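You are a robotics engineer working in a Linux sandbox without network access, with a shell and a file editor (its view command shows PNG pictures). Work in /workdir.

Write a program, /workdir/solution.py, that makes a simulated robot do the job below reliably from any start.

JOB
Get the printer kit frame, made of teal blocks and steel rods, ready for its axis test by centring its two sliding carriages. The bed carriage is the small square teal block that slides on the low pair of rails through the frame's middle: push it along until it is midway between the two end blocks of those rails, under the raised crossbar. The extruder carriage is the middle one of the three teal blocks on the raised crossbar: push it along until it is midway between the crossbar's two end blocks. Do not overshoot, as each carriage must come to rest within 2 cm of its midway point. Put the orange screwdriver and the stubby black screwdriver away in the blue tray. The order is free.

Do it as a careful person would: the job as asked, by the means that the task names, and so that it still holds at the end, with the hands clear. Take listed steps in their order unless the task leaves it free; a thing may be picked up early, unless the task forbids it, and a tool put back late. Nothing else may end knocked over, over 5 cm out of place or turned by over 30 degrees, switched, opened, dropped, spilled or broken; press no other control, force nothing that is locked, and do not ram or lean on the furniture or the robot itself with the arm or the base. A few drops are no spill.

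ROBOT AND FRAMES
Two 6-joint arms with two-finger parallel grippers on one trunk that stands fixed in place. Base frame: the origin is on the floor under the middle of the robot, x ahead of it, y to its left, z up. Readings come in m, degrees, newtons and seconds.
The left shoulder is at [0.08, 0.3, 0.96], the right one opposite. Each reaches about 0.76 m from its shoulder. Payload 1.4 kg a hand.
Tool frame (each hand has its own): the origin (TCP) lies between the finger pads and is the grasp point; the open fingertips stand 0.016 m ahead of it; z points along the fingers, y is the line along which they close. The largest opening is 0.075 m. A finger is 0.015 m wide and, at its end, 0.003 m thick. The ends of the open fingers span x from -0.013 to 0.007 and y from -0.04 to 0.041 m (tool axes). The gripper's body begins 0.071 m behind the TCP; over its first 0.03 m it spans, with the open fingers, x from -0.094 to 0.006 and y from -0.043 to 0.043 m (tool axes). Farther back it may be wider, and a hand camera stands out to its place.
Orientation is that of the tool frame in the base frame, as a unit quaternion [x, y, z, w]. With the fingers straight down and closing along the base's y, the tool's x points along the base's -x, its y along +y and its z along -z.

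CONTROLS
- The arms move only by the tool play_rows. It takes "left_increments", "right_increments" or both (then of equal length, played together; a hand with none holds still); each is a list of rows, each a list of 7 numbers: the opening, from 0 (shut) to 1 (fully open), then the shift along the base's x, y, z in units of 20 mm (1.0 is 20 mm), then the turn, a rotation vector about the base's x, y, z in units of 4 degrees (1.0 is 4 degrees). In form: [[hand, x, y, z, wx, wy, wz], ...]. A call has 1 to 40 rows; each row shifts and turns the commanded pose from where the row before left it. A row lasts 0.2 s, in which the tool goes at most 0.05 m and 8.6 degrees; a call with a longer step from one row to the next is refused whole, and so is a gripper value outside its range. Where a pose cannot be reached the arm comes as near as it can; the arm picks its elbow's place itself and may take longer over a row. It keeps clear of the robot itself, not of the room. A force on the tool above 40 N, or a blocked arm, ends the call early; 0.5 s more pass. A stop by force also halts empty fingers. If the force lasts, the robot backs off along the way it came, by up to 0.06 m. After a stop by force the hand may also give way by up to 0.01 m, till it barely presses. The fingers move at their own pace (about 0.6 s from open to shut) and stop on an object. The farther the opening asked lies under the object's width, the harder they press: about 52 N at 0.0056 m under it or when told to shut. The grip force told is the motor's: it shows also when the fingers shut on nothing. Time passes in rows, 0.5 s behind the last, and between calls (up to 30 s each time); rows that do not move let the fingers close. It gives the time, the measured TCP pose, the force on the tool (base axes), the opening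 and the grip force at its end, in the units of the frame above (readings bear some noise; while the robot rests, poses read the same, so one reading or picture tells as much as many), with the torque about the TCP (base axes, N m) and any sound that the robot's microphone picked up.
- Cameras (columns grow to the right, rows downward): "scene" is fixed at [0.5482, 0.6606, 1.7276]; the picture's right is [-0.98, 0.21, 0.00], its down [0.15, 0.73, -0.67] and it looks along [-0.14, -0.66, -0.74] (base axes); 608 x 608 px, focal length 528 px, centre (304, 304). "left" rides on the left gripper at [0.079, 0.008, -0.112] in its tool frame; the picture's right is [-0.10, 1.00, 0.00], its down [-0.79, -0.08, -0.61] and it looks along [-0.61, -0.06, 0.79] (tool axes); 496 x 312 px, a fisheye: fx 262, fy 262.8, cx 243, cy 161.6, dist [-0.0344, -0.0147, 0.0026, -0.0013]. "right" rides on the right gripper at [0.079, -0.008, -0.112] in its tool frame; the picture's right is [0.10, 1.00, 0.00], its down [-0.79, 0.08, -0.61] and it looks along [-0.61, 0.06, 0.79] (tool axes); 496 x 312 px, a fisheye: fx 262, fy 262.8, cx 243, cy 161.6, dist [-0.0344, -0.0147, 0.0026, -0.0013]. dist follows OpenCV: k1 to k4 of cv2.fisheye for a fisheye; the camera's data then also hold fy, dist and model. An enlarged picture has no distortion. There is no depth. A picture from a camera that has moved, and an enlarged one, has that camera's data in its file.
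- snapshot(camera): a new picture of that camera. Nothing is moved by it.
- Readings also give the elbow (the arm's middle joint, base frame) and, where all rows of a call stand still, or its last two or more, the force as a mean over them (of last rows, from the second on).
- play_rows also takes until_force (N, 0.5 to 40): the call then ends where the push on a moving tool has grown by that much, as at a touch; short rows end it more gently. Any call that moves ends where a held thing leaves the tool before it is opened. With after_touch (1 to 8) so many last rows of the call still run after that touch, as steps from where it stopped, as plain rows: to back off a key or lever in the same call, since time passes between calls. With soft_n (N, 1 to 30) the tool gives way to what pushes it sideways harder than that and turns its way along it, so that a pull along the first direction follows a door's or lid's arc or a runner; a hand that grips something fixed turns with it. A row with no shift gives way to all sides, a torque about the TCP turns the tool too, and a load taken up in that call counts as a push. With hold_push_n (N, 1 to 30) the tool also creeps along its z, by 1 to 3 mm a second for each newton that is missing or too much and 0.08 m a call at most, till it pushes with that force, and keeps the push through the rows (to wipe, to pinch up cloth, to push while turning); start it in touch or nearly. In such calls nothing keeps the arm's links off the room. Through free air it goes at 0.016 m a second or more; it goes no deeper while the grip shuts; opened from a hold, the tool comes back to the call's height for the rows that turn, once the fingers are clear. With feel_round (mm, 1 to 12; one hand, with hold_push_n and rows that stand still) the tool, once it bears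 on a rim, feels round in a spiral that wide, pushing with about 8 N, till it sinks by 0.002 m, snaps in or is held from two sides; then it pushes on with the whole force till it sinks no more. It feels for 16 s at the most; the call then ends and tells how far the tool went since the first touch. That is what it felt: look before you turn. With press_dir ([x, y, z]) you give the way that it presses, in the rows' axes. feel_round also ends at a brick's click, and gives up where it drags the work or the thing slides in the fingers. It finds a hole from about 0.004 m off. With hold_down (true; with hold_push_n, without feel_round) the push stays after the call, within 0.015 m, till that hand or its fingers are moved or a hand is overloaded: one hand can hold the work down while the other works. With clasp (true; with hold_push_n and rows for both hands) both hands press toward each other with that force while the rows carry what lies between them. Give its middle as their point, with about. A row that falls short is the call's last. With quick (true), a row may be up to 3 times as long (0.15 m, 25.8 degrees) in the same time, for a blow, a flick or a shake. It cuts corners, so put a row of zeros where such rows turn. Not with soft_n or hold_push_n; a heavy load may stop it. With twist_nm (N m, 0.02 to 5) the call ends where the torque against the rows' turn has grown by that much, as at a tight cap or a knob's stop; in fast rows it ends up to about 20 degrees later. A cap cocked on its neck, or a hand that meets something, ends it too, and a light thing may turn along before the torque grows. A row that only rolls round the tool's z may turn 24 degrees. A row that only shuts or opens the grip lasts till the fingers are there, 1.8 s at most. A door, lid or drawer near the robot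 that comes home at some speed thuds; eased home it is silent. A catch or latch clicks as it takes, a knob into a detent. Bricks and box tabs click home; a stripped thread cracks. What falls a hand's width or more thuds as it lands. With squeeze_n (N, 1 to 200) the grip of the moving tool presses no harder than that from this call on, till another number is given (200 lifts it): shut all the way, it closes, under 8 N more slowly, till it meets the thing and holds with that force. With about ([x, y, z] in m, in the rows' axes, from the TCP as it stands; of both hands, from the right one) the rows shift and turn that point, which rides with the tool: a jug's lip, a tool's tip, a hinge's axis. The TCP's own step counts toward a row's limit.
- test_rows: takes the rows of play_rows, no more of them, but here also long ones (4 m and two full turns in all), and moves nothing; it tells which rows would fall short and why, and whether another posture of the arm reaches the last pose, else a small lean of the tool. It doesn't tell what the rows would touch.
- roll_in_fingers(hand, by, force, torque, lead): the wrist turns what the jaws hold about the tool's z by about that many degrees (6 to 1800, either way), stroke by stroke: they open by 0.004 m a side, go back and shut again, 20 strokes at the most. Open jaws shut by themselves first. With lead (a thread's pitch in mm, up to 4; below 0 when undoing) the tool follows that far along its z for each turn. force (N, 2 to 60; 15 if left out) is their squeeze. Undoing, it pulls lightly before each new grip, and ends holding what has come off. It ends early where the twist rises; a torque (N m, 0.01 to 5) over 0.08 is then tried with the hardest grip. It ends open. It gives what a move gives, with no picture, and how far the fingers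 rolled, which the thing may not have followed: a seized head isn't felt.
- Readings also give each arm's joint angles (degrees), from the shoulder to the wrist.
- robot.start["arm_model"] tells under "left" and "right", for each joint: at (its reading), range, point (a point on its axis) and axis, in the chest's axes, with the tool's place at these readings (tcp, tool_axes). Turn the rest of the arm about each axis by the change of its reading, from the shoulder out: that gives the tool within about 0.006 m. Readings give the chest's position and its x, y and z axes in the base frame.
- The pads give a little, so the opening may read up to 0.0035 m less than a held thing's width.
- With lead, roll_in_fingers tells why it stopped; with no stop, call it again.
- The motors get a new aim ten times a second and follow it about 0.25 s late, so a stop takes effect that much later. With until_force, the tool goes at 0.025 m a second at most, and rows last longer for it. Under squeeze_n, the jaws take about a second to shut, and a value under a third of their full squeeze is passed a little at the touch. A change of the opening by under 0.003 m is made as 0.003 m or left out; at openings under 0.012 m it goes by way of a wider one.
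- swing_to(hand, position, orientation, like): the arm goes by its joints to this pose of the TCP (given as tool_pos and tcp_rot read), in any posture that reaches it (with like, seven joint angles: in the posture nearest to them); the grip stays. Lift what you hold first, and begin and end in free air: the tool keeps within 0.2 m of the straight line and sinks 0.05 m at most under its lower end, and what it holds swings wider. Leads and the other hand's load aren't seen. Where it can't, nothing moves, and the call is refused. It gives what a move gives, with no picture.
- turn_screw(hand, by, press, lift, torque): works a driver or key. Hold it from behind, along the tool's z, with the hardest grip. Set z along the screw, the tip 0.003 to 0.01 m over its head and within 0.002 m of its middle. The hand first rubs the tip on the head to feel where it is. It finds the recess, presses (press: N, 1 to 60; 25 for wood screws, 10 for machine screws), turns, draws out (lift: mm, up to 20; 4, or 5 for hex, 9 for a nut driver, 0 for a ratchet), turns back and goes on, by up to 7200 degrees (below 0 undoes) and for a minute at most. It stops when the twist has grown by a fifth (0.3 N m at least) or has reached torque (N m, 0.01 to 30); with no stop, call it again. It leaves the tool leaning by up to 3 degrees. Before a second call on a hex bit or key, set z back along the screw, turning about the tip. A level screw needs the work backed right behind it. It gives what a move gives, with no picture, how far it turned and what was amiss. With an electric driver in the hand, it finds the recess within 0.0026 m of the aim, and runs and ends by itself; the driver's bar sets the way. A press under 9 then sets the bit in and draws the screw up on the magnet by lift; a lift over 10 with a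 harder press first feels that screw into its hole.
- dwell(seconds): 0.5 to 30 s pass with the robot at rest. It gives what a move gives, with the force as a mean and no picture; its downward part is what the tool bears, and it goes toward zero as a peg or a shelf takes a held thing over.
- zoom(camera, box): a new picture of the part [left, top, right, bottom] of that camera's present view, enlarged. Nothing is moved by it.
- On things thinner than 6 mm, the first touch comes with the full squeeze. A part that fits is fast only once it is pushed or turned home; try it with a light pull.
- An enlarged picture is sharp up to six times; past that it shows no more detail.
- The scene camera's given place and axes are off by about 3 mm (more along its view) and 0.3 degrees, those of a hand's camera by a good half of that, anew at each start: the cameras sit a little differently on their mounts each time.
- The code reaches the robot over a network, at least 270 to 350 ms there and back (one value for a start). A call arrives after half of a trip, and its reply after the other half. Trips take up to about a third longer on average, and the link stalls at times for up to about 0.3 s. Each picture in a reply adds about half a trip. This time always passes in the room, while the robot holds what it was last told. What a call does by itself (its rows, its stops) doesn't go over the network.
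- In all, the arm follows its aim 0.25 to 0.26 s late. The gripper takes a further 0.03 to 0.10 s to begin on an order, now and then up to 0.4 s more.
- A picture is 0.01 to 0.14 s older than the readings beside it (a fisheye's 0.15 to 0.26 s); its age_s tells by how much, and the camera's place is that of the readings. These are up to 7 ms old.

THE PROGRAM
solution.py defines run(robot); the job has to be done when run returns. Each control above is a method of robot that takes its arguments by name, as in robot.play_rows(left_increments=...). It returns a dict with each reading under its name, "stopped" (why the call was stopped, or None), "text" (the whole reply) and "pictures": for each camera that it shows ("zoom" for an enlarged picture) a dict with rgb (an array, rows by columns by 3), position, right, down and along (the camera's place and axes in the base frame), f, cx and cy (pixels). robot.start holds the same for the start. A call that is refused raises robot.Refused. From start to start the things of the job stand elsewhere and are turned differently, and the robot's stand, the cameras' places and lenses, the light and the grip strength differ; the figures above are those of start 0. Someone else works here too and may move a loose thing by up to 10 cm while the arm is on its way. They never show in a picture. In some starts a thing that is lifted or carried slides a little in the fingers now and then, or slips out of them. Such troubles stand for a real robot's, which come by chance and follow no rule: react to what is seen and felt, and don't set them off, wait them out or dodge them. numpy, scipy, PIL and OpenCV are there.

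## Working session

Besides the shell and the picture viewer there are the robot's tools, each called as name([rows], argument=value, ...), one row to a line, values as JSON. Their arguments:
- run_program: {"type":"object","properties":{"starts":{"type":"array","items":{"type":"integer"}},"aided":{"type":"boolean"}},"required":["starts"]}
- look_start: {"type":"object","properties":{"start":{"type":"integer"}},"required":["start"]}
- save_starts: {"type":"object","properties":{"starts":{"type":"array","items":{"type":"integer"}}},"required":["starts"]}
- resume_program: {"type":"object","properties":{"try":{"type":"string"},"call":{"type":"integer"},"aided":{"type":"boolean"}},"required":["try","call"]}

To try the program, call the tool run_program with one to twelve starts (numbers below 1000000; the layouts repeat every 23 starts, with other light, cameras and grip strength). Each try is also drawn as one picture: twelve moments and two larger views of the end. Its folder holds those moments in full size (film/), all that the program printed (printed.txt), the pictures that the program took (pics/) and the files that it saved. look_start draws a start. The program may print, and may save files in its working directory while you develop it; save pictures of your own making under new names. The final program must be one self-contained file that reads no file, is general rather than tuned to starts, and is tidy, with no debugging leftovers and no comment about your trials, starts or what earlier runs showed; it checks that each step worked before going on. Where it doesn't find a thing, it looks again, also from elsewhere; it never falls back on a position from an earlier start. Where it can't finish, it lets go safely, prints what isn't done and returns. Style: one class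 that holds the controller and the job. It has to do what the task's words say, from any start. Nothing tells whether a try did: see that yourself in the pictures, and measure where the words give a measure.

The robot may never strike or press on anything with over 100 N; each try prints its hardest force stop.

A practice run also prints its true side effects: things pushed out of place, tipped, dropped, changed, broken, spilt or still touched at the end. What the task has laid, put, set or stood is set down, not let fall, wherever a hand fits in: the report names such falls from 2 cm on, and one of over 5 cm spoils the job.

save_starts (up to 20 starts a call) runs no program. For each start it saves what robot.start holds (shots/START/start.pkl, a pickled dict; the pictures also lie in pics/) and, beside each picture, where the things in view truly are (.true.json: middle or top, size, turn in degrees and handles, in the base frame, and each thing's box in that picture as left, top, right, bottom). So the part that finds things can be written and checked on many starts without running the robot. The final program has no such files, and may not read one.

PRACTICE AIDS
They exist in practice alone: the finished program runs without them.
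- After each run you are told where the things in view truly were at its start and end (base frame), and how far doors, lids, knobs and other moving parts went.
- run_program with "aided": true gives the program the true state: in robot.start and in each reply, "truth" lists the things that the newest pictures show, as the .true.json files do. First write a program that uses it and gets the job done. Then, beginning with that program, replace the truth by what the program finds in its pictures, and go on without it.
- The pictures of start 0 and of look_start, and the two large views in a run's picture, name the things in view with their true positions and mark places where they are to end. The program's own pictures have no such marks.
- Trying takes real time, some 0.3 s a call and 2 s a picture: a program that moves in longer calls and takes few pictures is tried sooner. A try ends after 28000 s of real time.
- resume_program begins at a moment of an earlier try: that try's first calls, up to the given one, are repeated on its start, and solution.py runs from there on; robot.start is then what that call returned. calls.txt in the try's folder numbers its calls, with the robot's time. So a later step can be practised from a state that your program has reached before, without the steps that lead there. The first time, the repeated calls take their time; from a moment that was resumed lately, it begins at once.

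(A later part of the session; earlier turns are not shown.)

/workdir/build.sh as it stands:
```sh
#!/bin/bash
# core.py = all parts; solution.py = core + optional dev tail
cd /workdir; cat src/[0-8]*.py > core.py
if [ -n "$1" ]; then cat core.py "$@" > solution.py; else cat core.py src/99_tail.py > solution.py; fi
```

```bash
cd /workdir && cat src/50_things.py src/55_search.py src/60_push.py
```

```text
    # ---------------------------------------------------------------- finding the screwdrivers and the tray

    def plan_view(self, view, images, height, spot, reach, cell):
        """The images on a level square round spot as seen from above, nan where hidden, and the square's corner."""
        count = 4 * int(reach / cell / 2)
        corner = spot[:2] - cell * count / 2
        coarse = corner + cell * (4 * np.indices((count // 4,) * 2).reshape(2, -1).T + 1.5)
        boxes = self.frame_boxes() + np.r_[0, 0, 0, np.full(3, 0.002), 0]
        seen = self.in_sight(view, np.c_[coarse, np.full(len(coarse), height)], boxes)
        seen = seen.reshape(count // 4, -1).repeat(4, 0).repeat(4, 1)
        maps = [self.top_view(view, image, height, corner, seen.shape, cell) for image in images]
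        return [np.where(seen, one, np.nan) for one in maps], corner

    def tool_maps(self, view, tool, height, spot, reach):
        """Maps round spot of a screwdriver's colour, of its slope and of how all edges lie, and their corner.

        Directions are complex numbers; that of an edge is squared, so that it is the same whichever side is darker.
        """
        red, green, blue = np.moveaxis(np.log(view["rgb"].astype(np.float32) + 12), -1, 0)
        (colour, *channels), corner = self.plan_view(
            view, [view[tool["colour"]], green, 1.5 * (red - green), 1.5 * (blue - green)], height, spot, reach, CELL)

        def blurred(values, width):
            return ndimage.gaussian_filter(values, width, radius=2)

        def slope(values):
            along_x, along_y = np.gradient(values, CELL)
            return along_x + 1j * along_y

        squares = np.array([slope(blurred(values, width)) ** 2 for values, width in zip(channels, (0.6, 1.0, 1.0))])
        edges = blurred(squares.sum(0), 0.9) * (blurred(np.abs(squares).sum(0), 0.9) + FAINT ** 2) ** -1
        return colour, slope(colour) * np.hypot(np.abs(slope(colour)), FAINT) ** -1, edges, corner

    def tool_probes(self, tool, slant):
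        """Points round a handle's outline, their normals, and points along the shaft, from the grip point.

        All are complex numbers on the level of the screwdriver's axis.  slant is the sideways run of the line
        of sight for each unit of its drop, in the screwdriver's own axes.
        """
        along = np.arange(0, tool["handle"], 0.001)
        round_it = np.linspace(0, 2 * np.pi, 24, endpoint=False)
        disc = np.sin(round_it) * slant + np.cos(round_it) * 1j
        discs = np.interp(along, *tool["profile"].T)[:, None] * disc + along[:, None] - tool["hold"]
        hull = cv2.convexHull(np.float32([discs.real.ravel(), discs.imag.ravel()]).T.copy() / CELL)[:, 0] @ [CELL, CELL * 1j]
        hull = np.roll(hull, -hull.real.argmin())
        hull = np.r_[hull, hull[0]]
        marks = np.r_[0, np.cumsum(np.abs(np.diff(hull)))]
        rim = np.interp((np.arange(RIM_PROBES) / RIM_PROBES - 1 / 12) % 1 * marks[-1], marks, hull)
        normals = 1j * (np.roll(rim, 1) - np.roll(rim, -1))
        first, last = tool["profile"][-2:, 0] - tool["hold"]
        shaft = np.linspace(min(max(rim.real.max(), first) + 0.002, last - 0.004), last - 0.002, 10)
        return rim, normals / np.abs(normals), shaft + 1j * np.resize([1, -1], 10) * 0.0015

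    @staticmethod
    def known_mean(values, otherwise=0.0, weight=0.25):
        """The mean of the last axis, in which each unknown value counts, with a small weight, as otherwise."""
        weights = np.where(np.isfinite(values), 1.0, weight)
        return (np.nan_to_num(values, nan=otherwise) * weights).sum(-1) / weights.sum(-1)

    def tool_fit(self, maps, probes, poses):
        """How well a screwdriver fits the maps at each pose: a closed outline of its colour, and a lone shaft."""
        (colour, slope, edges, corner), (rim, normals, shaft) = maps, probes
        heading = np.exp(1j * poses[:, 2:])

        def at(values, points):
            cells = ((poses[:, :2] - corner) @ [[1], [1j]] + heading * points) / CELL + 0.5 + 0.5j
            return values[tuple(part.astype(int).clip(0, len(values) - 1) for part in (cells.real, cells.imag))]

        def lengthwise(points):
            return self.known_mean(-(at(edges, points) * heading.conj() ** 2).real)

        def weakest(values, otherwise):
            sixths = self.known_mean(values.reshape(len(poses), 6, -1), otherwise, 1.0)
            return np.sort(sixths)[:, :2].mean(1)

        inward = -(at(slope, rim) * (normals * heading).conj()).real
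        aligned = (at(edges, rim) * (normals * heading).conj() ** 2).real
        filled = np.clip(2 * (at(colour, rim - 0.004 * normals) - at(colour, rim + 0.005 * normals)), -1, 1)
        return (0.25 * self.known_mean(inward * np.abs(inward)) + 0.08 * weakest(filled, 0.6)
                + 0.16 * self.known_mean(aligned) + 0.23 * weakest(aligned, 0.45) + 0.11 * np.isfinite(aligned).mean(1)
                + 0.2 * lengthwise(shaft) - 0.17 * lengthwise(shaft.real + 5j * shaft.imag))

    def find_tool(self, view, tool, spot, reach):
        """The pose within reach of spot at which a screwdriver best fits the view, and how well (about 0 to 1)."""
        height = TABLE + self.radius(tool)
        maps = self.tool_maps(view, tool, height, spot, reach + 0.09)
        colour, corner = maps[0], maps[-1]

        def best_of(poses, near):
            slant = (near[:2] - view["eye"][:2]) @ [1, 1j] / (view["eye"][2] - height) * np.exp(-1j * near[2])
            merits = self.tool_fit(maps, self.tool_probes(tool, slant), poses)
            return poses[merits.argmax()], merits.max()

        steps = np.arange(-reach, reach, 0.003)
        places = spot[:2] + np.array(list(itertools.product(steps, steps)))
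        stands_out = np.nan_to_num(colour - ndimage.grey_opening(np.nan_to_num(colour, nan=-9), 45)) > 0.25
        places = places[ndimage.maximum_filter(stands_out, 11)[tuple(((places - corner) / CELL).astype(int).T)]]
        farthest = max(1.7 * (view["eye"][2] - height), np.linalg.norm(spot[:2] - view["eye"][:2]) + 0.02)
        places = places[np.linalg.norm(places - view["eye"][:2], axis=1) < farthest]
        fits = []
        for tile in np.unique(places // 0.08, axis=0):
            near = places[(places // 0.08 == tile).all(1)]
            fits += [best_of(np.c_[near, np.full(len(near), angle)], np.r_[near.mean(0), angle])
                     for angle in np.radians(np.arange(0, 360, 10))]
        stencil = np.array(list(itertools.product(range(-2, 3), repeat=3))) * [0.001, 0.001, 0.04]
        for count, size in ((16, 1.2), (8, 0.8), (4, 0.4)):
            fits = [best_of(pose + size * stencil, pose) for pose, _ in sorted(fits, key=lambda fit: -fit[1])[:count]]
        return max(fits, key=lambda fit: fit[1], default=(None, 0.0))

    @staticmethod
    def tray_box(pose):
        return np.r_[pose[:2], TABLE + TRAY[2], TRAY, pose[2]][None]

    def find_tray(self, view, spot, reach):
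        """The tray's pose within reach of spot, how well its outline fits (0 to 1) and that fit."""
        cell, border = 0.004, 25
        (blue,), corner = self.plan_view(view, [view["blue"]], TABLE + TRAY[2], spot, reach + border * cell, cell)
        x, y = cell * (np.indices((2 * border + 1,) * 2) - border)
        guesses = []
        for angle in np.radians(np.arange(0, 180, 10)):
            beyond = (np.abs(self.spin(np.stack([x, y, x], -1), -angle)[..., :2]) - TRAY[:2] - 0.004).max(-1)
            shape = (beyond < 0) - 1.0 * (np.abs(beyond - 0.008) < 0.008)
            match = cv2.filter2D(np.nan_to_num(blue - 0.4), -1, shape)[border:-border, border:-border]
            place = corner + cell * (border + np.array(np.unravel_index(match.argmax(), match.shape)))
            guesses.append((match.max(), *place, angle))
        fits = []
        for quarter in (0, np.pi / 2):
            guess = np.array(max(guesses)[1:]) + [0, 0, quarter]
            fit = self.fit_boxes(
                view, "blue", lambda change: np.vstack([self.tray_box(guess + change), self.frame_boxes()]),
                1, [0.03, 0.03, 0.3], (0.02, 0.014, 0.01, 0.006, 0.004, 0.003))
            fits.append((guess + fit["change"], fit["met"] / (0.75 * fit["due"] + 18), fit))
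        return max(fits, key=lambda fit: fit[1])

    # ---------------------------------------------------------------- searching the table

    def find(self, view, name, spot, reach):
        """The pose at which the named thing best fits a view near spot, how well, and the tray's fit."""
        if name == TRAY_NAME:
            return self.find_tray(view, spot, reach)
        return *self.find_tool(view, SCREWDRIVERS[name], spot, reach), None

    def spot(self, view, name, spot=None):
        """Seek a thing in a view, where it is expected and then round spot; its best pose and that pose's merit.

        A pose that is sure enough is noted; what lies in the tray goes along with the tray.
        """
        expected, fits = self.poses.get(name), []
        if expected is not None:
            pose, merit, fit = self.find(view, name, expected, 0.02)
            fits.append((pose, merit + SURE - LIKELY, fit))
        if expected is None or merit < SURE:
            fits.append(self.find(view, name, expected if spot is None else spot, 0.14))
        pose, merit, fit = max(fits, key=lambda found: found[1])
        if merit > SURE:
            if name == TRAY_NAME and expected is not None:
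                for inside in filter(self.in_tray, SCREWDRIVERS):
                    self.poses[inside] = self.poses[inside] + (pose - expected) * [1, 1, 0]
            self.poses[name] = self.hints[name] = pose
            if fit:
                self.take_over(view, fit)
        return pose, merit

    def in_tray(self, name):
        """Whether both ends of a screwdriver are known to lie within the tray."""
        if name not in self.poses or TRAY_NAME not in self.poses:
            return False
        ends = self.placed(self.tool_balls(SCREWDRIVERS[name])[[0, -1], :3], self.poses[name]) + (TABLE + 0.01) * UP
        return bool((self.box_distance(ends, self.tray_box(self.poses[TRAY_NAME])) < 0).all())

    def table_cells(self, name):
        """Points of the table within reach, and how likely the named thing is to lie at each."""
        cells = np.array(list(itertools.product(np.arange(0.17, 0.75, 0.02), np.arange(-0.7, 0.71, 0.02), [TABLE + 0.01])))
        cells = cells[np.min([np.hypot(*(cells - arm["base"]).T[:2]) for arm in self.arms.values()], axis=0) < 0.66]
        gap = self.box_distance(cells, self.frame_boxes()[2:len(BLOCKS)])
        inside = (np.abs(self.spin(cells - np.r_[self.frame[:2], 0], -self.frame[2])[:, :2]) < 0.2).all(1)
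        chance = np.exp(-gap / 0.12) * (gap > 0.01) * np.where(inside, 0.2, 1.0)
        if name in self.hints:
            chance = 0.02 * chance + self.bump(cells, self.hints[name], 0.07)
        return cells, chance

    @staticmethod
    def bump(cells, spot, width):
        return np.exp(-((cells[:, :2] - spot[:2]) ** 2).sum(1) / (2 * width ** 2))

    @staticmethod
    def likeliest_square(cells, chance, reach):
        """The middle of the square of cells with the greatest chance, and which cells lie in it."""
        within = (np.abs(cells[:, None, :2] - cells[:, :2]) < reach).all(2)
        best = (within @ chance).argmax()
        return cells[best], within[best]

    def vantage(self, cells, chance, sides, least_dip):
        """The arm and joints from which a hand camera sees the likeliest cells, and those cells."""
        boxes, options, count = self.frame_boxes(), [], 3000
        for side in sides:
            axes = Rotation.from_euler("ZYZ", self.random.uniform((0, 90 + least_dip, 0), (360, 180, 360), (count, 3)), degrees=True).as_matrix()
            eyes = cells[self.random.choice(len(cells), count, p=chance / chance.sum())]
            eyes = eyes - self.random.uniform(0.21, 0.3, (count, 1)) * (axes @ HAND_GAZE)
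            joints, slack = self.reach(side, eyes - axes @ HAND_EYE, axes)
            able = np.flatnonzero(slack > 0.2)
            for pick in able[self.clearance(side, joints[able]) > 0.04][:120]:
                sight = (cells - eyes[pick]) @ axes[pick]
                seen = (self.unit(sight * [1, 0.45, 1]) @ HAND_GAZE > 0.965) & (np.linalg.norm(sight, axis=1) < 0.33)
                seen[seen] = self.ray_entry(eyes[pick], cells[seen], boxes).min(1) > 1
                options.append((chance[seen].sum(), side, joints[pick], seen))
        if not options:
            raise Unfinished("no place to look from")
        return max(options, key=lambda option: option[0])[1:]

    def search(self, name):
        """Find a thing on the table: in enlarged scene pictures while they promise enough, then through the hands."""
        if not self.hold:
            self.park(*SIDES)
        cells, chance = self.table_cells(name)
        whole = self.snapshot("scene")
        in_scene = self.in_sight(whole, cells, self.frame_boxes())
        if name == TRAY_NAME:
            chance *= 0.02 + self.sample(whole["blue"], self.project(whole, cells), 0)
        lure = np.ones(len(cells))
        for _ in range(LOOKS):
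            spot, square = self.likeliest_square(cells, chance * in_scene, 0.12)
            if (chance * in_scene)[square].sum() > 0.07 * chance.sum():
                view, seen = self.zoom(cells[square], 0.05), square & in_scene
                in_scene &= ~square
            else:
                side, joints, seen = self.vantage(cells, chance * lure, [self.hold["side"]] if self.hold else SIDES, 55)
                self.park(self.other(side))
                self.travel(side, joints)
                view = self.sight_frame(side)
                spot, square = self.likeliest_square(cells, chance * lure * seen, 0.12)
                in_scene[:] = False
                lure[seen & square] = 1
            pose, merit = self.spot(view, name, spot)
            if merit > SURE:
                return
            chance[seen & square] *= 0.1
            if merit > LIKELY:
                weight = 15 * np.exp((merit - LIKELY) / 0.08) if view["name"] == "scene" else 6
                lure = np.maximum(lure, weight * self.bump(cells, pose, 0.025))
        self.poses.pop(name, None)
        raise Unfinished(f"the {name} was not found")

    def sight(self, side, *names):
        """Look for things below a hand, and search for those it does not see; whether all lay where expected."""
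        view, expected = self.sight_frame(side), dict(self.poses)
        missing = [name for name in names if self.spot(view, name, self.hints[name])[1] <= SURE]
        for name in missing:
            self.search(name)
        return not missing and all(name in expected and np.hypot(*(self.poses[name] - expected[name])[:2]) < 0.025
                                   for name in names)

    # ---------------------------------------------------------------- pushing a carriage

    def pushing_tcp(self, carriage, back, axes):
        """For each set of tool axes, the TCP at which the shut fingers touch the centred carriage from side back."""
        middle = self.placed(BLOCKS[carriage["index"], :3] + carriage["part"], self.frame)
        part = np.r_[middle, carriage["size"], BLOCKS[carriage["index"], 6] + self.frame[2]][None]
        fingers = self.hand_balls(0.0)[:FINGER_BALLS]
        aim = middle + self.spin(carriage["aim"], self.frame[2]) - axes @ carriage["touch"]
        balls = aim[:, None] + fingers[:, :3] @ axes.transpose(0, 2, 1)
        leads = np.arange(0.02, 0.08, 0.001)
        gaps = (self.box_distance(balls + leads[:, None, None, None] * back, part) - 0.85 * fingers[:, 3]).min(2)
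        return aim + leads[(gaps < 0).sum(0).clip(0, len(leads) - 1), None] * back

    def plan_push(self, carriage):
        """The roomiest way to push a carriage to its midway point."""
        index, way = carriage["index"], self.slid[carriage["index"]]
        back = self.spin(np.sign(way) * carriage["axis"], self.frame[2])
        turns = np.array(list(itertools.product(range(0, 360, 4), carriage["dips"], range(0, 360, 15))), float)
        options = Rotation.from_euler("ZYZ", turns + [0, 90, 0], degrees=True).as_matrix()
        if carriage["with_tips"]:
            square = options[:, :, 2] @ -back + 0.4
        else:
            square = options[:, :, 0] @ -back - np.abs(options[:, 2, 0])
        options, square = options[square > 0.45], square[square > 0.45]
        centred = self.pushing_tcp(carriage, back, options)
        away = self.unit(UP * carriage["with_tips"] - options[:, :, 2])
        behind = centred + (abs(way) + RUN_UP) * back
        stations = [(behind + 0.07 * away, way), (behind, way), (centred + abs(way) / 2 * back, way / 2), (centred, 0.0)]
        plans = []
        for side in SIDES:
            joints, slack = zip(*[self.reach(side, tcp, options) for tcp, _ in stations])
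            able = np.flatnonzero(np.min(slack, axis=0) > 0)
            if not len(able):
                continue
            fingers, body = [], []
            for q, (_, at) in zip(joints, stations):
                boxes = self.frame_boxes(slid=np.where(np.arange(2) == index, at, self.slid))
                body.append(self.clearance(side, q[able], 0.0, boxes=boxes, skip=FINGER_BALLS))
                fingers.append(self.clearance(side, q[able], 0.0, boxes=np.delete(boxes, carriage["rides"][0], axis=0),
                                              skip=FINGERTIP_BALLS * carriage["with_tips"]))
            fingers, body, slack = np.min(fingers, axis=0), np.min(body, axis=0), np.min(slack, axis=0)[able]
            merit = (np.minimum(fingers, 0.02) + np.minimum(body, 0.04) + 0.04 * np.minimum(slack, 0.3)
                     + 0.06 * np.minimum(square[able], 0.95) - 0.002 * np.abs(joints[1][able, 4:]).sum(1))
            best = np.where(np.minimum(fingers, body) > 0.006, merit, -np.inf).argmax()
            if min(fingers[best], body[best]) > 0.006:
                pick = able[best]
                plans.append(dict(side=side, axes=options[pick], centred=centred[pick], away=away[pick], back=back,
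                                  joints=joints[0][pick], merit=merit[best], dbg=(fingers[best], body[best], slack[best], square[pick])))
        if not plans:
            raise Unfinished("neither hand can get behind it")
        return max(plans, key=lambda plan: plan["merit"])

    def carriage_zoom(self, carriage):
        return self.zoom(self.frame_boxes()[[carriage["index"], *carriage["ends"]], :3], 0.06)

    def push(self, carriage):
        """Bring the shut fingers behind a carriage, push it to its midway point and draw back."""
        plan = self.plan_push(carriage)
        side, back, axes = plan["side"], plan["back"], plan["axes"]
        behind = plan["centred"] + (abs(self.slid[carriage["index"]]) + RUN_UP) * back
        self.park(self.other(side))
        self.set_grip(side, 0.0)
        self.travel(side, plan["joints"])
        try:
            for away in (0.035, 0.0):
                self.sight_frame(side)
                self.settle(side, behind + away * plan["away"], axes)
            self.nudge(carriage, plan)
        finally:
            tcp = self.pose(side)[0]
            tcp = tcp + np.clip((behind - tcp) @ back, 0.0, 0.03) * back
            self.glide(side, tcp)
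            self.settle(side, tcp + 0.07 * plan["away"], axes, 2)

    def nudge(self, carriage, plan):
        """Push along the rails in shrinking steps, with a look at the carriage after each."""
        index, side, back = carriage["index"], plan["side"], plan["back"]
        sense, way = np.sign(self.slid[index]), abs(self.slid[index])
        reckoned = plan["centred"] - self.pose(side)[0] + self.read_pose(side)[0]
        lag = 0.0
        for _ in range(10):
            left = (self.read_pose(side)[0] - reckoned) @ back
            if left < way - 0.005:
                self.slid[index] = sense * (left + lag)
                if self.gauge(self.carriage_zoom(carriage), carriage) or self.gauge(self.snapshot(side), carriage):
                    lag = min(sense * self.slid[index] - left, 0.012)
            left += lag
            if left < 0.004 or self.glide(side, self.pose(side)[0] - max(0.55 * left, min(left, 0.01)) * back, speed=0.03):
                return

    def measure(self, carriage):
        """Measure a carriage's way from its midway point: with the scene camera, or else with a hand's."""
        self.park(*SIDES)
        view, block = self.carriage_zoom(carriage), self.frame_boxes()[[carriage["index"]]]
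        corners = self.on_boxes(block, np.zeros(8, int), CORNERS * (block[0, 3:6] + 0.006))
        for _ in range(4):
            if self.gauge(view, carriage):
                return abs(self.slid[carriage["index"]])
            side, joints, _ = self.vantage(corners, np.ones(8), SIDES, 0)
            self.park(self.other(side))
            self.travel(side, joints)
            view = self.snapshot(side)
        raise Unfinished("no camera shows where it stands")

    def centre(self, name):
        """Push a carriage until a look shows it at its midway point."""
        carriage = CARRIAGES[name]
        way = self.measure(carriage)
        for _ in range(3):
            if way <= CENTRED:
                break
            try:
                self.push(carriage)
            except Unfinished:
                if self.measure(carriage) > TOLERATED:
                    raise
                return
            way = self.measure(carriage)
        if way > TOLERATED:
            raise Unfinished(f"it rests {way * 100:.1f} cm from its midway point")
```

```bash
cd /workdir && cat src/70_tools.py src/80_job.py src/99_tail.py dev_log.py dev_trace.py short.sh
```

```text
    # ---------------------------------------------------------------- planning grasps and berths

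    @staticmethod
    def radius(tool):
        return tool["profile"][:, 1].max()

    @staticmethod
    def tool_balls(tool):
        """Balls that cover a screwdriver, along its own x from its grip point."""
        along = np.linspace(0.006, tool["profile"][-1, 0] - 0.002, 9)
        return np.c_[along - tool["hold"], np.zeros((9, 2)), np.interp(along, *tool["profile"].T) + 0.001]

    def tray_walls(self):
        walls = [(sign * (TRAY[0] - TRAY_WALL / 2), 0, TRAY[2], TRAY_WALL / 2, *TRAY[1:]) for sign in (-1, 1)]
        walls += [(0, sign * (TRAY[1] - TRAY_WALL / 2), TRAY[2], TRAY[0], TRAY_WALL / 2, TRAY[2]) for sign in (-1, 1)]
        return self.standing(walls, self.poses[TRAY_NAME])

    def standing(self, parts, pose):
        """Boxes for the parts (middle and half size) of a thing that stands on the table."""
        parts = np.array(parts)
        return np.c_[self.placed(parts[:, :3], pose) + TABLE * UP, parts[:, 3:], np.full(len(parts), pose[2])]

    def other_tools(self, name):
        """Boxes for the known screwdrivers but the named one; they are slim, since a light brush does no harm."""
        boxes = [np.zeros((0, 7))]
        for other in SCREWDRIVERS.keys() & self.poses.keys() - {name}:
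            tool, radius = SCREWDRIVERS[other], self.radius(SCREWDRIVERS[other])
            parts = [(half - tool["hold"], 0, radius, half - 0.003, width, width)
                     for half, width in ((tool["handle"] / 2, radius - 0.003), (tool["profile"][-1, 0] / 2, 0.0))]
            boxes.append(self.standing(parts, self.poses[other]))
        return np.vstack(boxes)

    def grasps(self, tool, along, girth):
        """Ways to grip a screwdriver that far along, where it has that radius, with the fingertips on the table.

        They are the TCPs, the tool axes and the ways by which the hand comes and goes, all in the screwdriver's
        own axes, and each one's worth.
        """
        rows = np.array(list(itertools.product(range(-48, 49, 6), range(-54, 55, 9), (0, 180), (0, 1))))
        axes = Rotation.from_euler("XYZ", rows[:, :3] + [0, 180, 0], degrees=True).as_matrix()
        pitch, roll, upright = np.abs(axes[:, 2].T)
        depth = (self.radius(tool) - 0.008 * pitch - (girth + SNUG + 0.003) * roll) / upright
        tcps = [along, 0, 0] + 0.003 * axes[:, :, 0] - (0.016 - depth)[:, None] * axes[:, :, 2]
        aways = np.where(rows[:, 3:] > 0, UP, -axes[:, :, 2])
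        bite = depth + 0.006 * pitch
        eyes = tcps + HOVER / 2 * aways + axes @ HAND_EYE
        slant = np.linalg.norm(eyes[:, :2], axis=1) / np.maximum(eyes[:, 2], 0.01)
        worth = 4 * np.minimum(bite, 0.008) + 0.03 * upright - 0.3 * abs(along) - 0.012 * np.maximum(slant - 0.8, 0)
        fingers, balls = self.hand_balls(girth / STROKE)[:FINGER_BALLS], self.tool_balls(tool)
        plane = ((balls[:, :3] - tcps[:, None]) @ axes)[:, :, None, ::2] - fingers[:, :3:2]
        between = (np.linalg.norm(plane, axis=3) < 0.7 * fingers[:, 3] + balls[:, None, 3] - 0.003).any(2)
        keep = (bite > 0.002) & (slant < 2.2) & ~(between & (balls[:, 3] > girth + 0.004)).any(1)
        return tcps[keep], axes[keep], aways[keep], worth[keep]

    def hand_pose(self, tool, own_tcp, own_axes, pose, floor=TABLE):
        """The TCP and tool axes for holds on a screwdriver that lies at pose (either may be many)."""
        pose = np.transpose(pose)
        middle = np.stack(np.broadcast_arrays(pose[0], pose[1], floor + self.radius(tool)), -1)
        return middle + self.spin(own_tcp, pose[2]), self.turn(UP, pose[2]) @ own_axes

    def rate_descents(self, name, side, tcps, axes, aways, grip):
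        """For tool poses reached along given ways: the joints at the top, the room on the way and the arm's ease."""
        boxes = np.vstack([self.frame_boxes(), self.tray_walls(), self.other_tools(name)])
        joints, slack = zip(*[self.reach(side, tcps + lift * aways, axes) for lift in (0.0, HOVER / 2, HOVER)])
        slack = np.min(slack, axis=0)
        room = np.where(slack > 0.05, np.inf, -np.inf)
        for q in joints:
            able = room > -0.003
            if able.any():
                room[able] = np.minimum(room[able], self.clearance(side, q[able], grip, boxes, down=True))
        return joints[-1], room, 0.03 * np.minimum(slack, 0.4) - 0.002 * np.abs(joints[0][:, 4:]).sum(1)

    def rate_grasps(self, name, side, own_tcps, own_axes, own_aways, grip):
        """As rate_descents, for grasps of a screwdriver where it lies, with the room that it has when lifted."""
        tool, pose = SCREWDRIVERS[name], self.poses[name]
        aways, balls = self.spin(own_aways, pose[2]), self.tool_balls(tool)
        joints, room, ease = self.rate_descents(name, side, *self.hand_pose(tool, own_tcps, own_axes, pose), aways, grip)
        lying = self.placed(balls[:, :3], pose) + (TABLE + self.radius(tool)) * UP
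        for lift in (0.02, 0.04, HOVER):
            gaps = self.box_distance(lying + lift * aways[:, None], self.frame_boxes()) - balls[:, 3]
            room = np.minimum(room, gaps.min(1) + 0.004)
        return joints, room, ease

    def best_grasps(self, name, side):
        """A hand's best grasps of a screwdriver, no two with the same tool axes."""
        tool, plans = SCREWDRIVERS[name], []
        for along, play in itertools.product(tool["grips"], (0.006, 0.01)):
            girth = np.interp(tool["hold"] + along + [-0.006, 0, 0.006], *tool["profile"].T).max()
            grip = (girth + play) / STROKE
            tcps, axes, aways, worth = self.grasps(tool, along, girth)
            joints, room, ease = self.rate_grasps(name, side, tcps, axes, aways, grip)
            merit = worth + ease + 1.5 * play + 2 * np.minimum(room, 0.01) + 0.5 * np.minimum(room, 0.03)
            plans += [dict(name=name, side=side, own_tcp=tcps[i], own_axes=axes[i], own_away=aways[i], girth=girth,
                           grip=grip, joints=joints[i], merit=merit[i]) for i in np.flatnonzero(room > 0.001)]
        plans.sort(key=lambda plan: plan["merit"])
        distinct = {plan["own_axes"].tobytes(): plan for plan in plans}
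        return sorted(distinct.values(), key=lambda plan: -plan["merit"])[:30]

    def plan_grasp(self, name):
        """The best grasp of a screwdriver that leads to the tray, or else to a stopover on the way there."""
        plans = sorted((plan for side in SIDES for plan in self.best_grasps(name, side)), key=lambda plan: -plan["merit"])
        berths, direct = self.tray_berths(name), []
        for plan in plans:
            if direct and plan["merit"] < direct[0][1]["merit"] - 0.012:
                break
            berth = self.plan_berth(plan, berths, 0.004, LEANS[:1])
            if berth:
                direct.append((plan["merit"] + berth["merit"], plan))
        best = max(direct, key=lambda option: option[0])[1] if direct else None
        better = [plan for plan in plans if not best or plan["merit"] > best["merit"] + 0.035]
        berths = better and self.stopovers(name)
        for plan in better:
            berth = self.plan_berth(plan, berths, 0.004, LEANS[:1])
            if berth:
                return dict(plan, stopover=berth)
        if not best:
            raise Unfinished("neither hand can take it from where it lies")
        return dict(best, stopover=None)

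    def tray_berths(self, name):
        """Poses in the tray where a screwdriver keeps clear of the walls and the other one, their worth and floor."""
        balls, tray = self.tool_balls(SCREWDRIVERS[name]), self.poses[TRAY_NAME]
        steps = np.arange(-0.04, 0.041, 0.005)
        poses = np.array(list(itertools.product(steps, steps, np.radians(np.arange(0, 360, 6)))))
        poses = np.c_[self.placed(poses, tray)[:, :2], poses[:, 2] + tray[2]]
        points = self.spin(balls[:, :3], poses[:, 2:]) + poses[:, None] * [1, 1, 0] + (TABLE + TRAY[2]) * UP
        inside = (self.box_distance(points, self.tray_box(tray)) < 0).all(1)
        boxes = np.vstack([self.tray_walls(), self.other_tools(name)])
        room = (self.box_distance(points[inside], boxes) - balls[:, 3]).min(1)
        best = np.argsort(-room)[:min(600, (room > 0.002).sum())]
        return poses[inside][best], 2 * np.minimum(room[best], 0.014), TABLE + TRAY_FLOOR

    def stopovers(self, name):
        """Poses on bare table between a screwdriver and the tray, their worth and floor."""
        balls, cell = self.tool_balls(SCREWDRIVERS[name]), 0.003
        start, tray = (np.r_[self.poses[thing][:2], TABLE] for thing in (name, TRAY_NAME))
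        self.park(*SIDES)
        view, length = self.zoom([start, tray], 0.1), np.linalg.norm(tray - start)
        shade = cv2.GaussianBlur(view["dark"], (0, 0), 1.5)
        (shade,), corner = self.plan_view(view, [shade], TABLE, (start + tray) / 2, length / 2 + 0.16, cell)
        bare = cell * ndimage.distance_transform_edt(np.hypot(*np.gradient(shade, cell)) < FAINT)
        poses = np.array(list(itertools.product(np.arange(0.04, max(length, 0.05), 0.02), (-0.03, 0.0, 0.03),
                                                np.radians(np.arange(0, 360, 20)))))
        heading = np.arctan2(*(tray - start)[1::-1])
        worth = 0.05 * poses[:, 0]
        poses[:, :2] = self.placed(poses, [*start[:2], heading])[:, :2]
        cells = ((self.spin(balls[:, :3], poses[:, 2:]) + poses[:, None])[..., :2] - corner) / cell
        room = (bare[tuple(np.moveaxis(cells.round().astype(int), -1, 0))] - balls[:, 3]).min(1)
        return poses[room > 0.012], (worth + 2 * np.minimum(room, 0.03))[room > 0.012], TABLE

    def plan_berth(self, grasp, berths, margin, leans):
        """The best berth at which a hand with that grasp keeps the margin; None if there is none.

        The hand may take any of the leans, with what it holds; the lowest part of the two then meets the floor.
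        """
        tool, (poses, worth, floor), plans = SCREWDRIVERS[grasp["name"]], berths, []
        grip = (grasp["girth"] + RELEASE) / STROKE
        tips = self.hand_balls(grasp["girth"] / STROKE)[:FINGERTIP_BALLS]
        balls = np.vstack([self.tool_balls(tool), np.c_[grasp["own_tcp"] + tips[:, :3] @ grasp["own_axes"].T, tips[:, 3]]])
        for lean in leans[:len(poses)]:
            rotation = Rotation.from_rotvec(lean).as_matrix()
            rise = (balls[:, 2] - balls[:, 3]).min() - (balls[:, :3] @ rotation[2] - balls[:, 3]).min()
            tcps, axes = self.hand_pose(tool, rotation @ grasp["own_tcp"], rotation @ grasp["own_axes"], poses, floor + rise)
            joints, room, ease = self.rate_descents(grasp["name"], grasp["side"], tcps, axes, UP, grip)
            merit = np.where(room > margin, worth + np.minimum(room, 0.016) + ease - 0.02 * np.abs(lean).sum(), -np.inf)
            best = merit.argmax()
            if room[best] > margin:
                plans.append(dict(pose=poses[best], tcp=tcps[best], axes=axes[best], away=UP, joints=joints[best],
                                  merit=merit[best]))
        return max(plans, key=lambda plan: plan["merit"], default=None)

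    # ---------------------------------------------------------------- picking and placing

    def holds(self):
        """Whether the shut fingers stand as far apart as what they were to grip keeps them."""
        opening = self.state[self.hold["side"] + "_opening"]
        return 0.7 * self.hold["girth"] < opening < 2 * self.radius(SCREWDRIVERS[self.hold["name"]]) + 0.005

    def touch_down(self, side, rows):
        """Let a hand sink for so many rows, until it bears lightly on what is below."""
        self.play(side, [[self.grip[side], 0, 0, 0, 0, 0, 0]] * rows, hold_push_n=TOUCH, press_dir=[0, 0, -1])

    def pick(self, grasp):
        """Grip a screwdriver with the fingertips on the table and lift it, with a look before each step down."""
        name, side = grasp["name"], grasp["side"]
        tool, own = SCREWDRIVERS[name], [grasp[key][None] for key in ("own_tcp", "own_axes", "own_away")]
        self.park(self.other(side))
        self.set_grip(side, grasp["grip"])
        self.travel(side, grasp["joints"])
        for lift in (HOVER, 0.028, 0.005):
            before = self.poses[name]
            if not self.sight(side, name) or np.cos(self.poses[name][2] - before[2]) < 0.93:
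                raise Unfinished("it kept being found elsewhere")
            joints, room, _ = self.rate_grasps(name, side, *own, grasp["grip"])
            if room[0] < -0.002:
                raise Unfinished("it lies too near other things")
            tcp, axes = self.hand_pose(tool, grasp["own_tcp"], grasp["own_axes"], self.poses[name])
            away = self.spin(grasp["own_away"], self.poses[name][2])
            self.settle(side, tcp + lift * (away if lift > 0.01 else UP), axes, 2)
        self.touch_down(side, 10)
        self.set_grip(side, (grasp["girth"] + SNUG) / STROKE)
        self.touch_down(side, 5)
        self.set_grip(side, 0.0)
        balls = self.tool_balls(tool)
        balls[:, :3] = (balls[:, :3] - grasp["own_tcp"]) @ grasp["own_axes"]
        origin = dict(pose=self.poses.pop(name), tcp=tcp, axes=axes, away=away, joints=joints[0])
        self.hold = dict(grasp, balls=balls, origin=origin)
        self.check_hold()
        self.settle(side, tcp + HOVER * away, axes, 1)
        self.check_hold()

    def check_hold(self):
        if not self.holds():
            raise Unfinished("it would not stay in the fingers")

    def reach_tray(self):
        """Bring what is held over its berth in the tray, with a look at the tray before each step; that berth."""
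        side, name, steps = self.hold["side"], self.hold["name"], 0
        for _ in range(ATTEMPTS):
            berth = self.plan_berth(self.hold, self.tray_berths(name), -0.002, LEANS)
            if berth is None:
                raise Unfinished("the hand that holds it finds no room in the tray")
            tcp, axes = self.pose(side)
            above = berth["tcp"] + HOVER * UP
            if np.linalg.norm(above - tcp) > 0.03 or np.trace(berth["axes"].T @ axes) < 2.9:
                self.travel(side, berth["joints"])
            else:
                self.settle(side, above, berth["axes"], 2)
            tray = self.poses[TRAY_NAME]
            steps = steps + 1 if self.sight(side, TRAY_NAME) else 0
            if steps > 1:
                moved = (self.poses[TRAY_NAME] - tray) * [1, 1, 0]
                return dict(berth, pose=berth["pose"] + moved, tcp=berth["tcp"] + moved)
        raise Unfinished("the tray could not be made out")

    def lay(self, berth):
        """Lower what is held on to a berth below it and let go."""
        side, name = self.hold["side"], self.hold["name"]
        for lift in (HOVER, 0.032, 0.005):
            self.check_hold()
            self.settle(side, berth["tcp"] + lift * berth["away"], berth["axes"], 2)
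        self.touch_down(side, 8)
        self.release(berth["away"])
        self.poses[name] = self.hints[name] = berth["pose"]

    def release(self, away):
        """Open the fingers a little and lift them off."""
        side, name = self.hold["side"], self.hold["name"]
        self.hints[name] = self.pose(side)[0]
        self.set_grip(side, (self.hold["girth"] + RELEASE) / STROKE)
        self.hold = None
        self.glide(side, self.pose(side)[0] + HOVER * away)

    def let_go(self):
        """Put back what is held, or failing that set it down where it is."""
        try:
            if self.hold:
                self.check_hold()
                self.travel(self.hold["side"], self.hold["origin"]["joints"])
                self.lay(self.hold["origin"])
        except Unfinished:
            side, origin = self.hold["side"], self.hold["origin"]
            if self.holds():
                self.glide(side, np.r_[self.pose(side)[0][:2], origin["tcp"][2]], until_force=15)
            self.release(origin["away"])

    def put_away(self, name):
        """Move a screwdriver until a look shows it lying in the tray."""
        trouble = "it does not lie in the tray"
        for attempt in range(ATTEMPTS + 1):
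            for thing in (TRAY_NAME, name):
                if thing not in self.poses or not attempt:
                    self.search(thing)
            if self.in_tray(name):
                return
            if attempt == ATTEMPTS:
                raise Unfinished(trouble)
            grasp = self.plan_grasp(name)
            try:
                self.pick(grasp)
                side, stopover = self.hold["side"], self.hold["stopover"]
                if stopover:
                    self.travel(side, stopover["joints"])
                    self.sight_frame(side)
                self.lay(stopover or self.reach_tray())
                self.sight(side, *([name] if stopover else [TRAY_NAME, name]))
            except Unfinished as reason:
                trouble = str(reason)
                self.let_go()

    # ---------------------------------------------------------------- the job

    def find_frame(self):
        """Find the printer frame and its carriages: with the scene camera, or else with a hand's."""
        for name in ("scene", "scene", *SIDES):
            found = self.locate_frame(self.snapshot(name))
            if found and found["met"] > max(40, 0.4 * found["due"]):
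                self.frame, self.slid = found["frame"], found["slid"]
                if name == "scene":
                    self.scene_error = found["error"]
                return
        raise Unfinished("the printer frame was not found")

    def run(self):
        """Do each step, then go over them all again until a round finds every one in order."""
        try:
            self.find_frame()
        except Unfinished as reason:
            print(f"Nothing is done: {reason}.")
            return
        steps = [(name, self.centre) for name in CARRIAGES] + [(name, self.put_away) for name in SCREWDRIVERS]
        for rounds in range(3):
            undone = {}
            for name, step in steps:
                try:
                    step(name)
                except Unfinished as reason:
                    undone[name] = reason
            if rounds and not undone:
                break
        try:
            self.park(*SIDES)
        except Unfinished as reason:
            undone["clearing the hands"] = reason
        for name, reason in undone.items():
            print(f"Not done: {name}: {reason}.")
        if not undone:
            print("Both carriages are centred and both screwdrivers lie in the blue tray.")


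def run(robot):
    PrinterKitJob(robot).run()


# ---- development only
import pickle, time
np.set_printoptions(suppress=True, precision=4, linewidth=170)
LOG = []
class Logged:
    def __init__(self, robot, job):
        self._r = robot; self.start = robot.start; self.Refused = robot.Refused; self.job = job
    def __getattr__(self, name):
        f = getattr(self._r, name)
        def call(**k):
            r = f(**k)
            j = self.job[0]
            LOG.append(dict(call=name, args=k, reply=r, state=dict(j.state), frame=j.frame, slid=j.slid.copy(),
                            bias=dict(j.bias), bias_doubt=dict(j.bias_doubt), hold=j.hold, poses=dict(j.poses), grip=dict(j.grip), scene_error=j.scene_error))
            if r.get("stopped"): print("   STOP", len(LOG), r["stopped"])
            return r
        return call
def make(robot, cls):
    box = []; j = cls(Logged(robot, box)); box.append(j); return j
def dump(robot):
    pickle.dump(dict(start=robot.start, log=LOG), open("log.pkl", "wb"))
import traceback
TRACE = []
def note(*a):
    TRACE.append(f"{len(LOG):3d} " + " ".join(str(x) for x in a))
def mm(x): return np.round(np.asarray(x) * 1000).astype(int).tolist()
def fpose(p): return None if p is None else mm(p[:2]) + [int(round(np.degrees(p[2]))) % 360]
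class Traced(PrinterKitJob):
    def hs(self, s):
        (a, A), (b, B) = self.read_pose(s), self.pose(s)
        return f"sh{mm(b - a)} tw{np.degrees(Rotation.from_matrix(A.T @ B).as_rotvec()).round(1).tolist()}"
    def register(self, view, slid, doubt):
        f = super().register(view, slid, doubt); e = view["effect"] @ f["error"]; sd = np.sqrt(np.diag(view["effect"] @ f["doubt"] @ view["effect"].T))
        self._fit = f"{f['met']}/{f['due']} d{np.degrees(np.linalg.norm(e[:3])):.1f}{mm(e[3:])} sd{mm(sd[3:])} slid{mm(f['slid'])}+-{np.round(f['spread'][3:]*1000,1).tolist()}"
        return f
    def sight_frame(self, side):
        r = super().sight_frame(side); note("sight", side[0], self._fit, self.hs(side)); return r
    def gauge(self, view, carriage):
        b = mm(self.slid); r = super().gauge(view, carriage); note("gauge", view["name"][0], carriage["index"], r, b, "->", mm(self.slid), self._fit); return r
    def find_tool(self, view, tool, spot, reach=0.15, **k):
        p, m = super().find_tool(view, tool, spot, reach, **k); LOG[-1].setdefault("finds", []).append((tool["colour"], spot, reach, p, m, {x: view[x] for x in ("eye", "axes", "arms")}))
        note("tool", view["name"][0], tool["colour"], mm(spot[:2]), reach, fpose(p), round(float(m), 2)); return p, m
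    def find_tray(self, view, spot, *a):
        r = super().find_tray(view, spot, *a); note("tray", view["name"][0], mm(spot[:2]), fpose(r[0]), round(float(r[1]), 2), mm((view['effect'] @ r[2]['error'])[3:])); return r
    def glide(self, side, tcp, axes=None, *a, **k):
        p0 = self.pose(side)[0]; r = super().glide(side, tcp, axes, *a, **k)
        note("  glide", side[0], mm(tcp - p0), "off", mm(self.pose(side)[0] - tcp), "z", mm(self.pose(side)[0][2]), "F", np.round(self.state[side + "_ft_force"]).astype(int).tolist(), r or ""); return r
    def travel(self, side, goal, *a, **k):
        r = super().travel(side, goal, *a, **k); note("travel", side[0], mm(self.pose(side)[0]), "t", round(self.state["clock"])); return r
    def set_grip(self, side, grip):
        super().set_grip(side, grip); note("grip", side[0], round(grip, 2), mm(self.state[side + "_opening"]), self.state[side + "_grip_force"])
    def plan_push(self, c):
        p = super().plan_push(c); note("PUSH", c["index"], p["side"], np.round(p.get("dbg", 0), 3)); return p
    def plan_grasp(self, name):
        t = time.process_time()
        p = super().plan_grasp(name); note("GRASP", name, p["side"], p["own_axes"][:, 2].round(2), p["own_axes"][0, 0].round(1), mm(p["own_tcp"]), mm(p["girth"]), round(p["grip"], 2), p["own_away"].round(2), "stopover", p["stopover"] and fpose(p["stopover"]["pose"]), f"cpu {time.process_time()-t:.1f}"); return p
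    def touch_down(self, side, rows):
        p0 = self.pose(side)[0]; t = self.state["clock"]; super().touch_down(side, rows)
        note("  touch", side[0], mm(self.pose(side)[0] - p0), "z", mm(self.pose(side)[0][2]), "F", np.round(self.state[side + "_ft_force"]).astype(int).tolist(), round(self.state["clock"] - t, 1), self.state["stopped"] or "")
    def lay(self, berth):
        note("LAY", fpose(berth["pose"]), mm(berth["tcp"]), berth["axes"][:, 2].round(2), "tray", fpose(self.poses.get(TRAY_NAME))); return super().lay(berth)
    def search(self, name):
        note("SEARCH", name, "t", round(self.state["clock"])); return super().search(name)
    def put_away(self, name):
        note("PUT_AWAY", name, "t", round(self.state["clock"])); return super().put_away(name)
def _init(self, *a):
    Exception.__init__(self, *a); note("UNFINISHED", *a)
Unfinished.__init__ = _init
def run(robot):
    J = make(robot, Traced)
    try:
        J.run()
    except Exception:
        note(traceback.format_exc()); print(traceback.format_exc()[-600:])
    finally:
        note("END", J.state["clock"], {k: fpose(p) for k, p in J.poses.items()}, mm(J.slid))
        open("trace.txt", "w").write("\n".join(TRACE) + "\n"); dump(robot)
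#!/bin/bash
sed -E 's/ e\[[^]]*\]\[[^]]*\]//; s/, /,/g; s/ slid\[[^]]*\]\+-\[[^]]*\] sh/ sh/' runs/$1/trace.txt | cut -c1-150
```

```bash
cd /workdir && ./build.sh dev_log.py dev_trace.py && python -c "import solution" && cp -r src /tmp/src_v3
```

```text
(no output)
```

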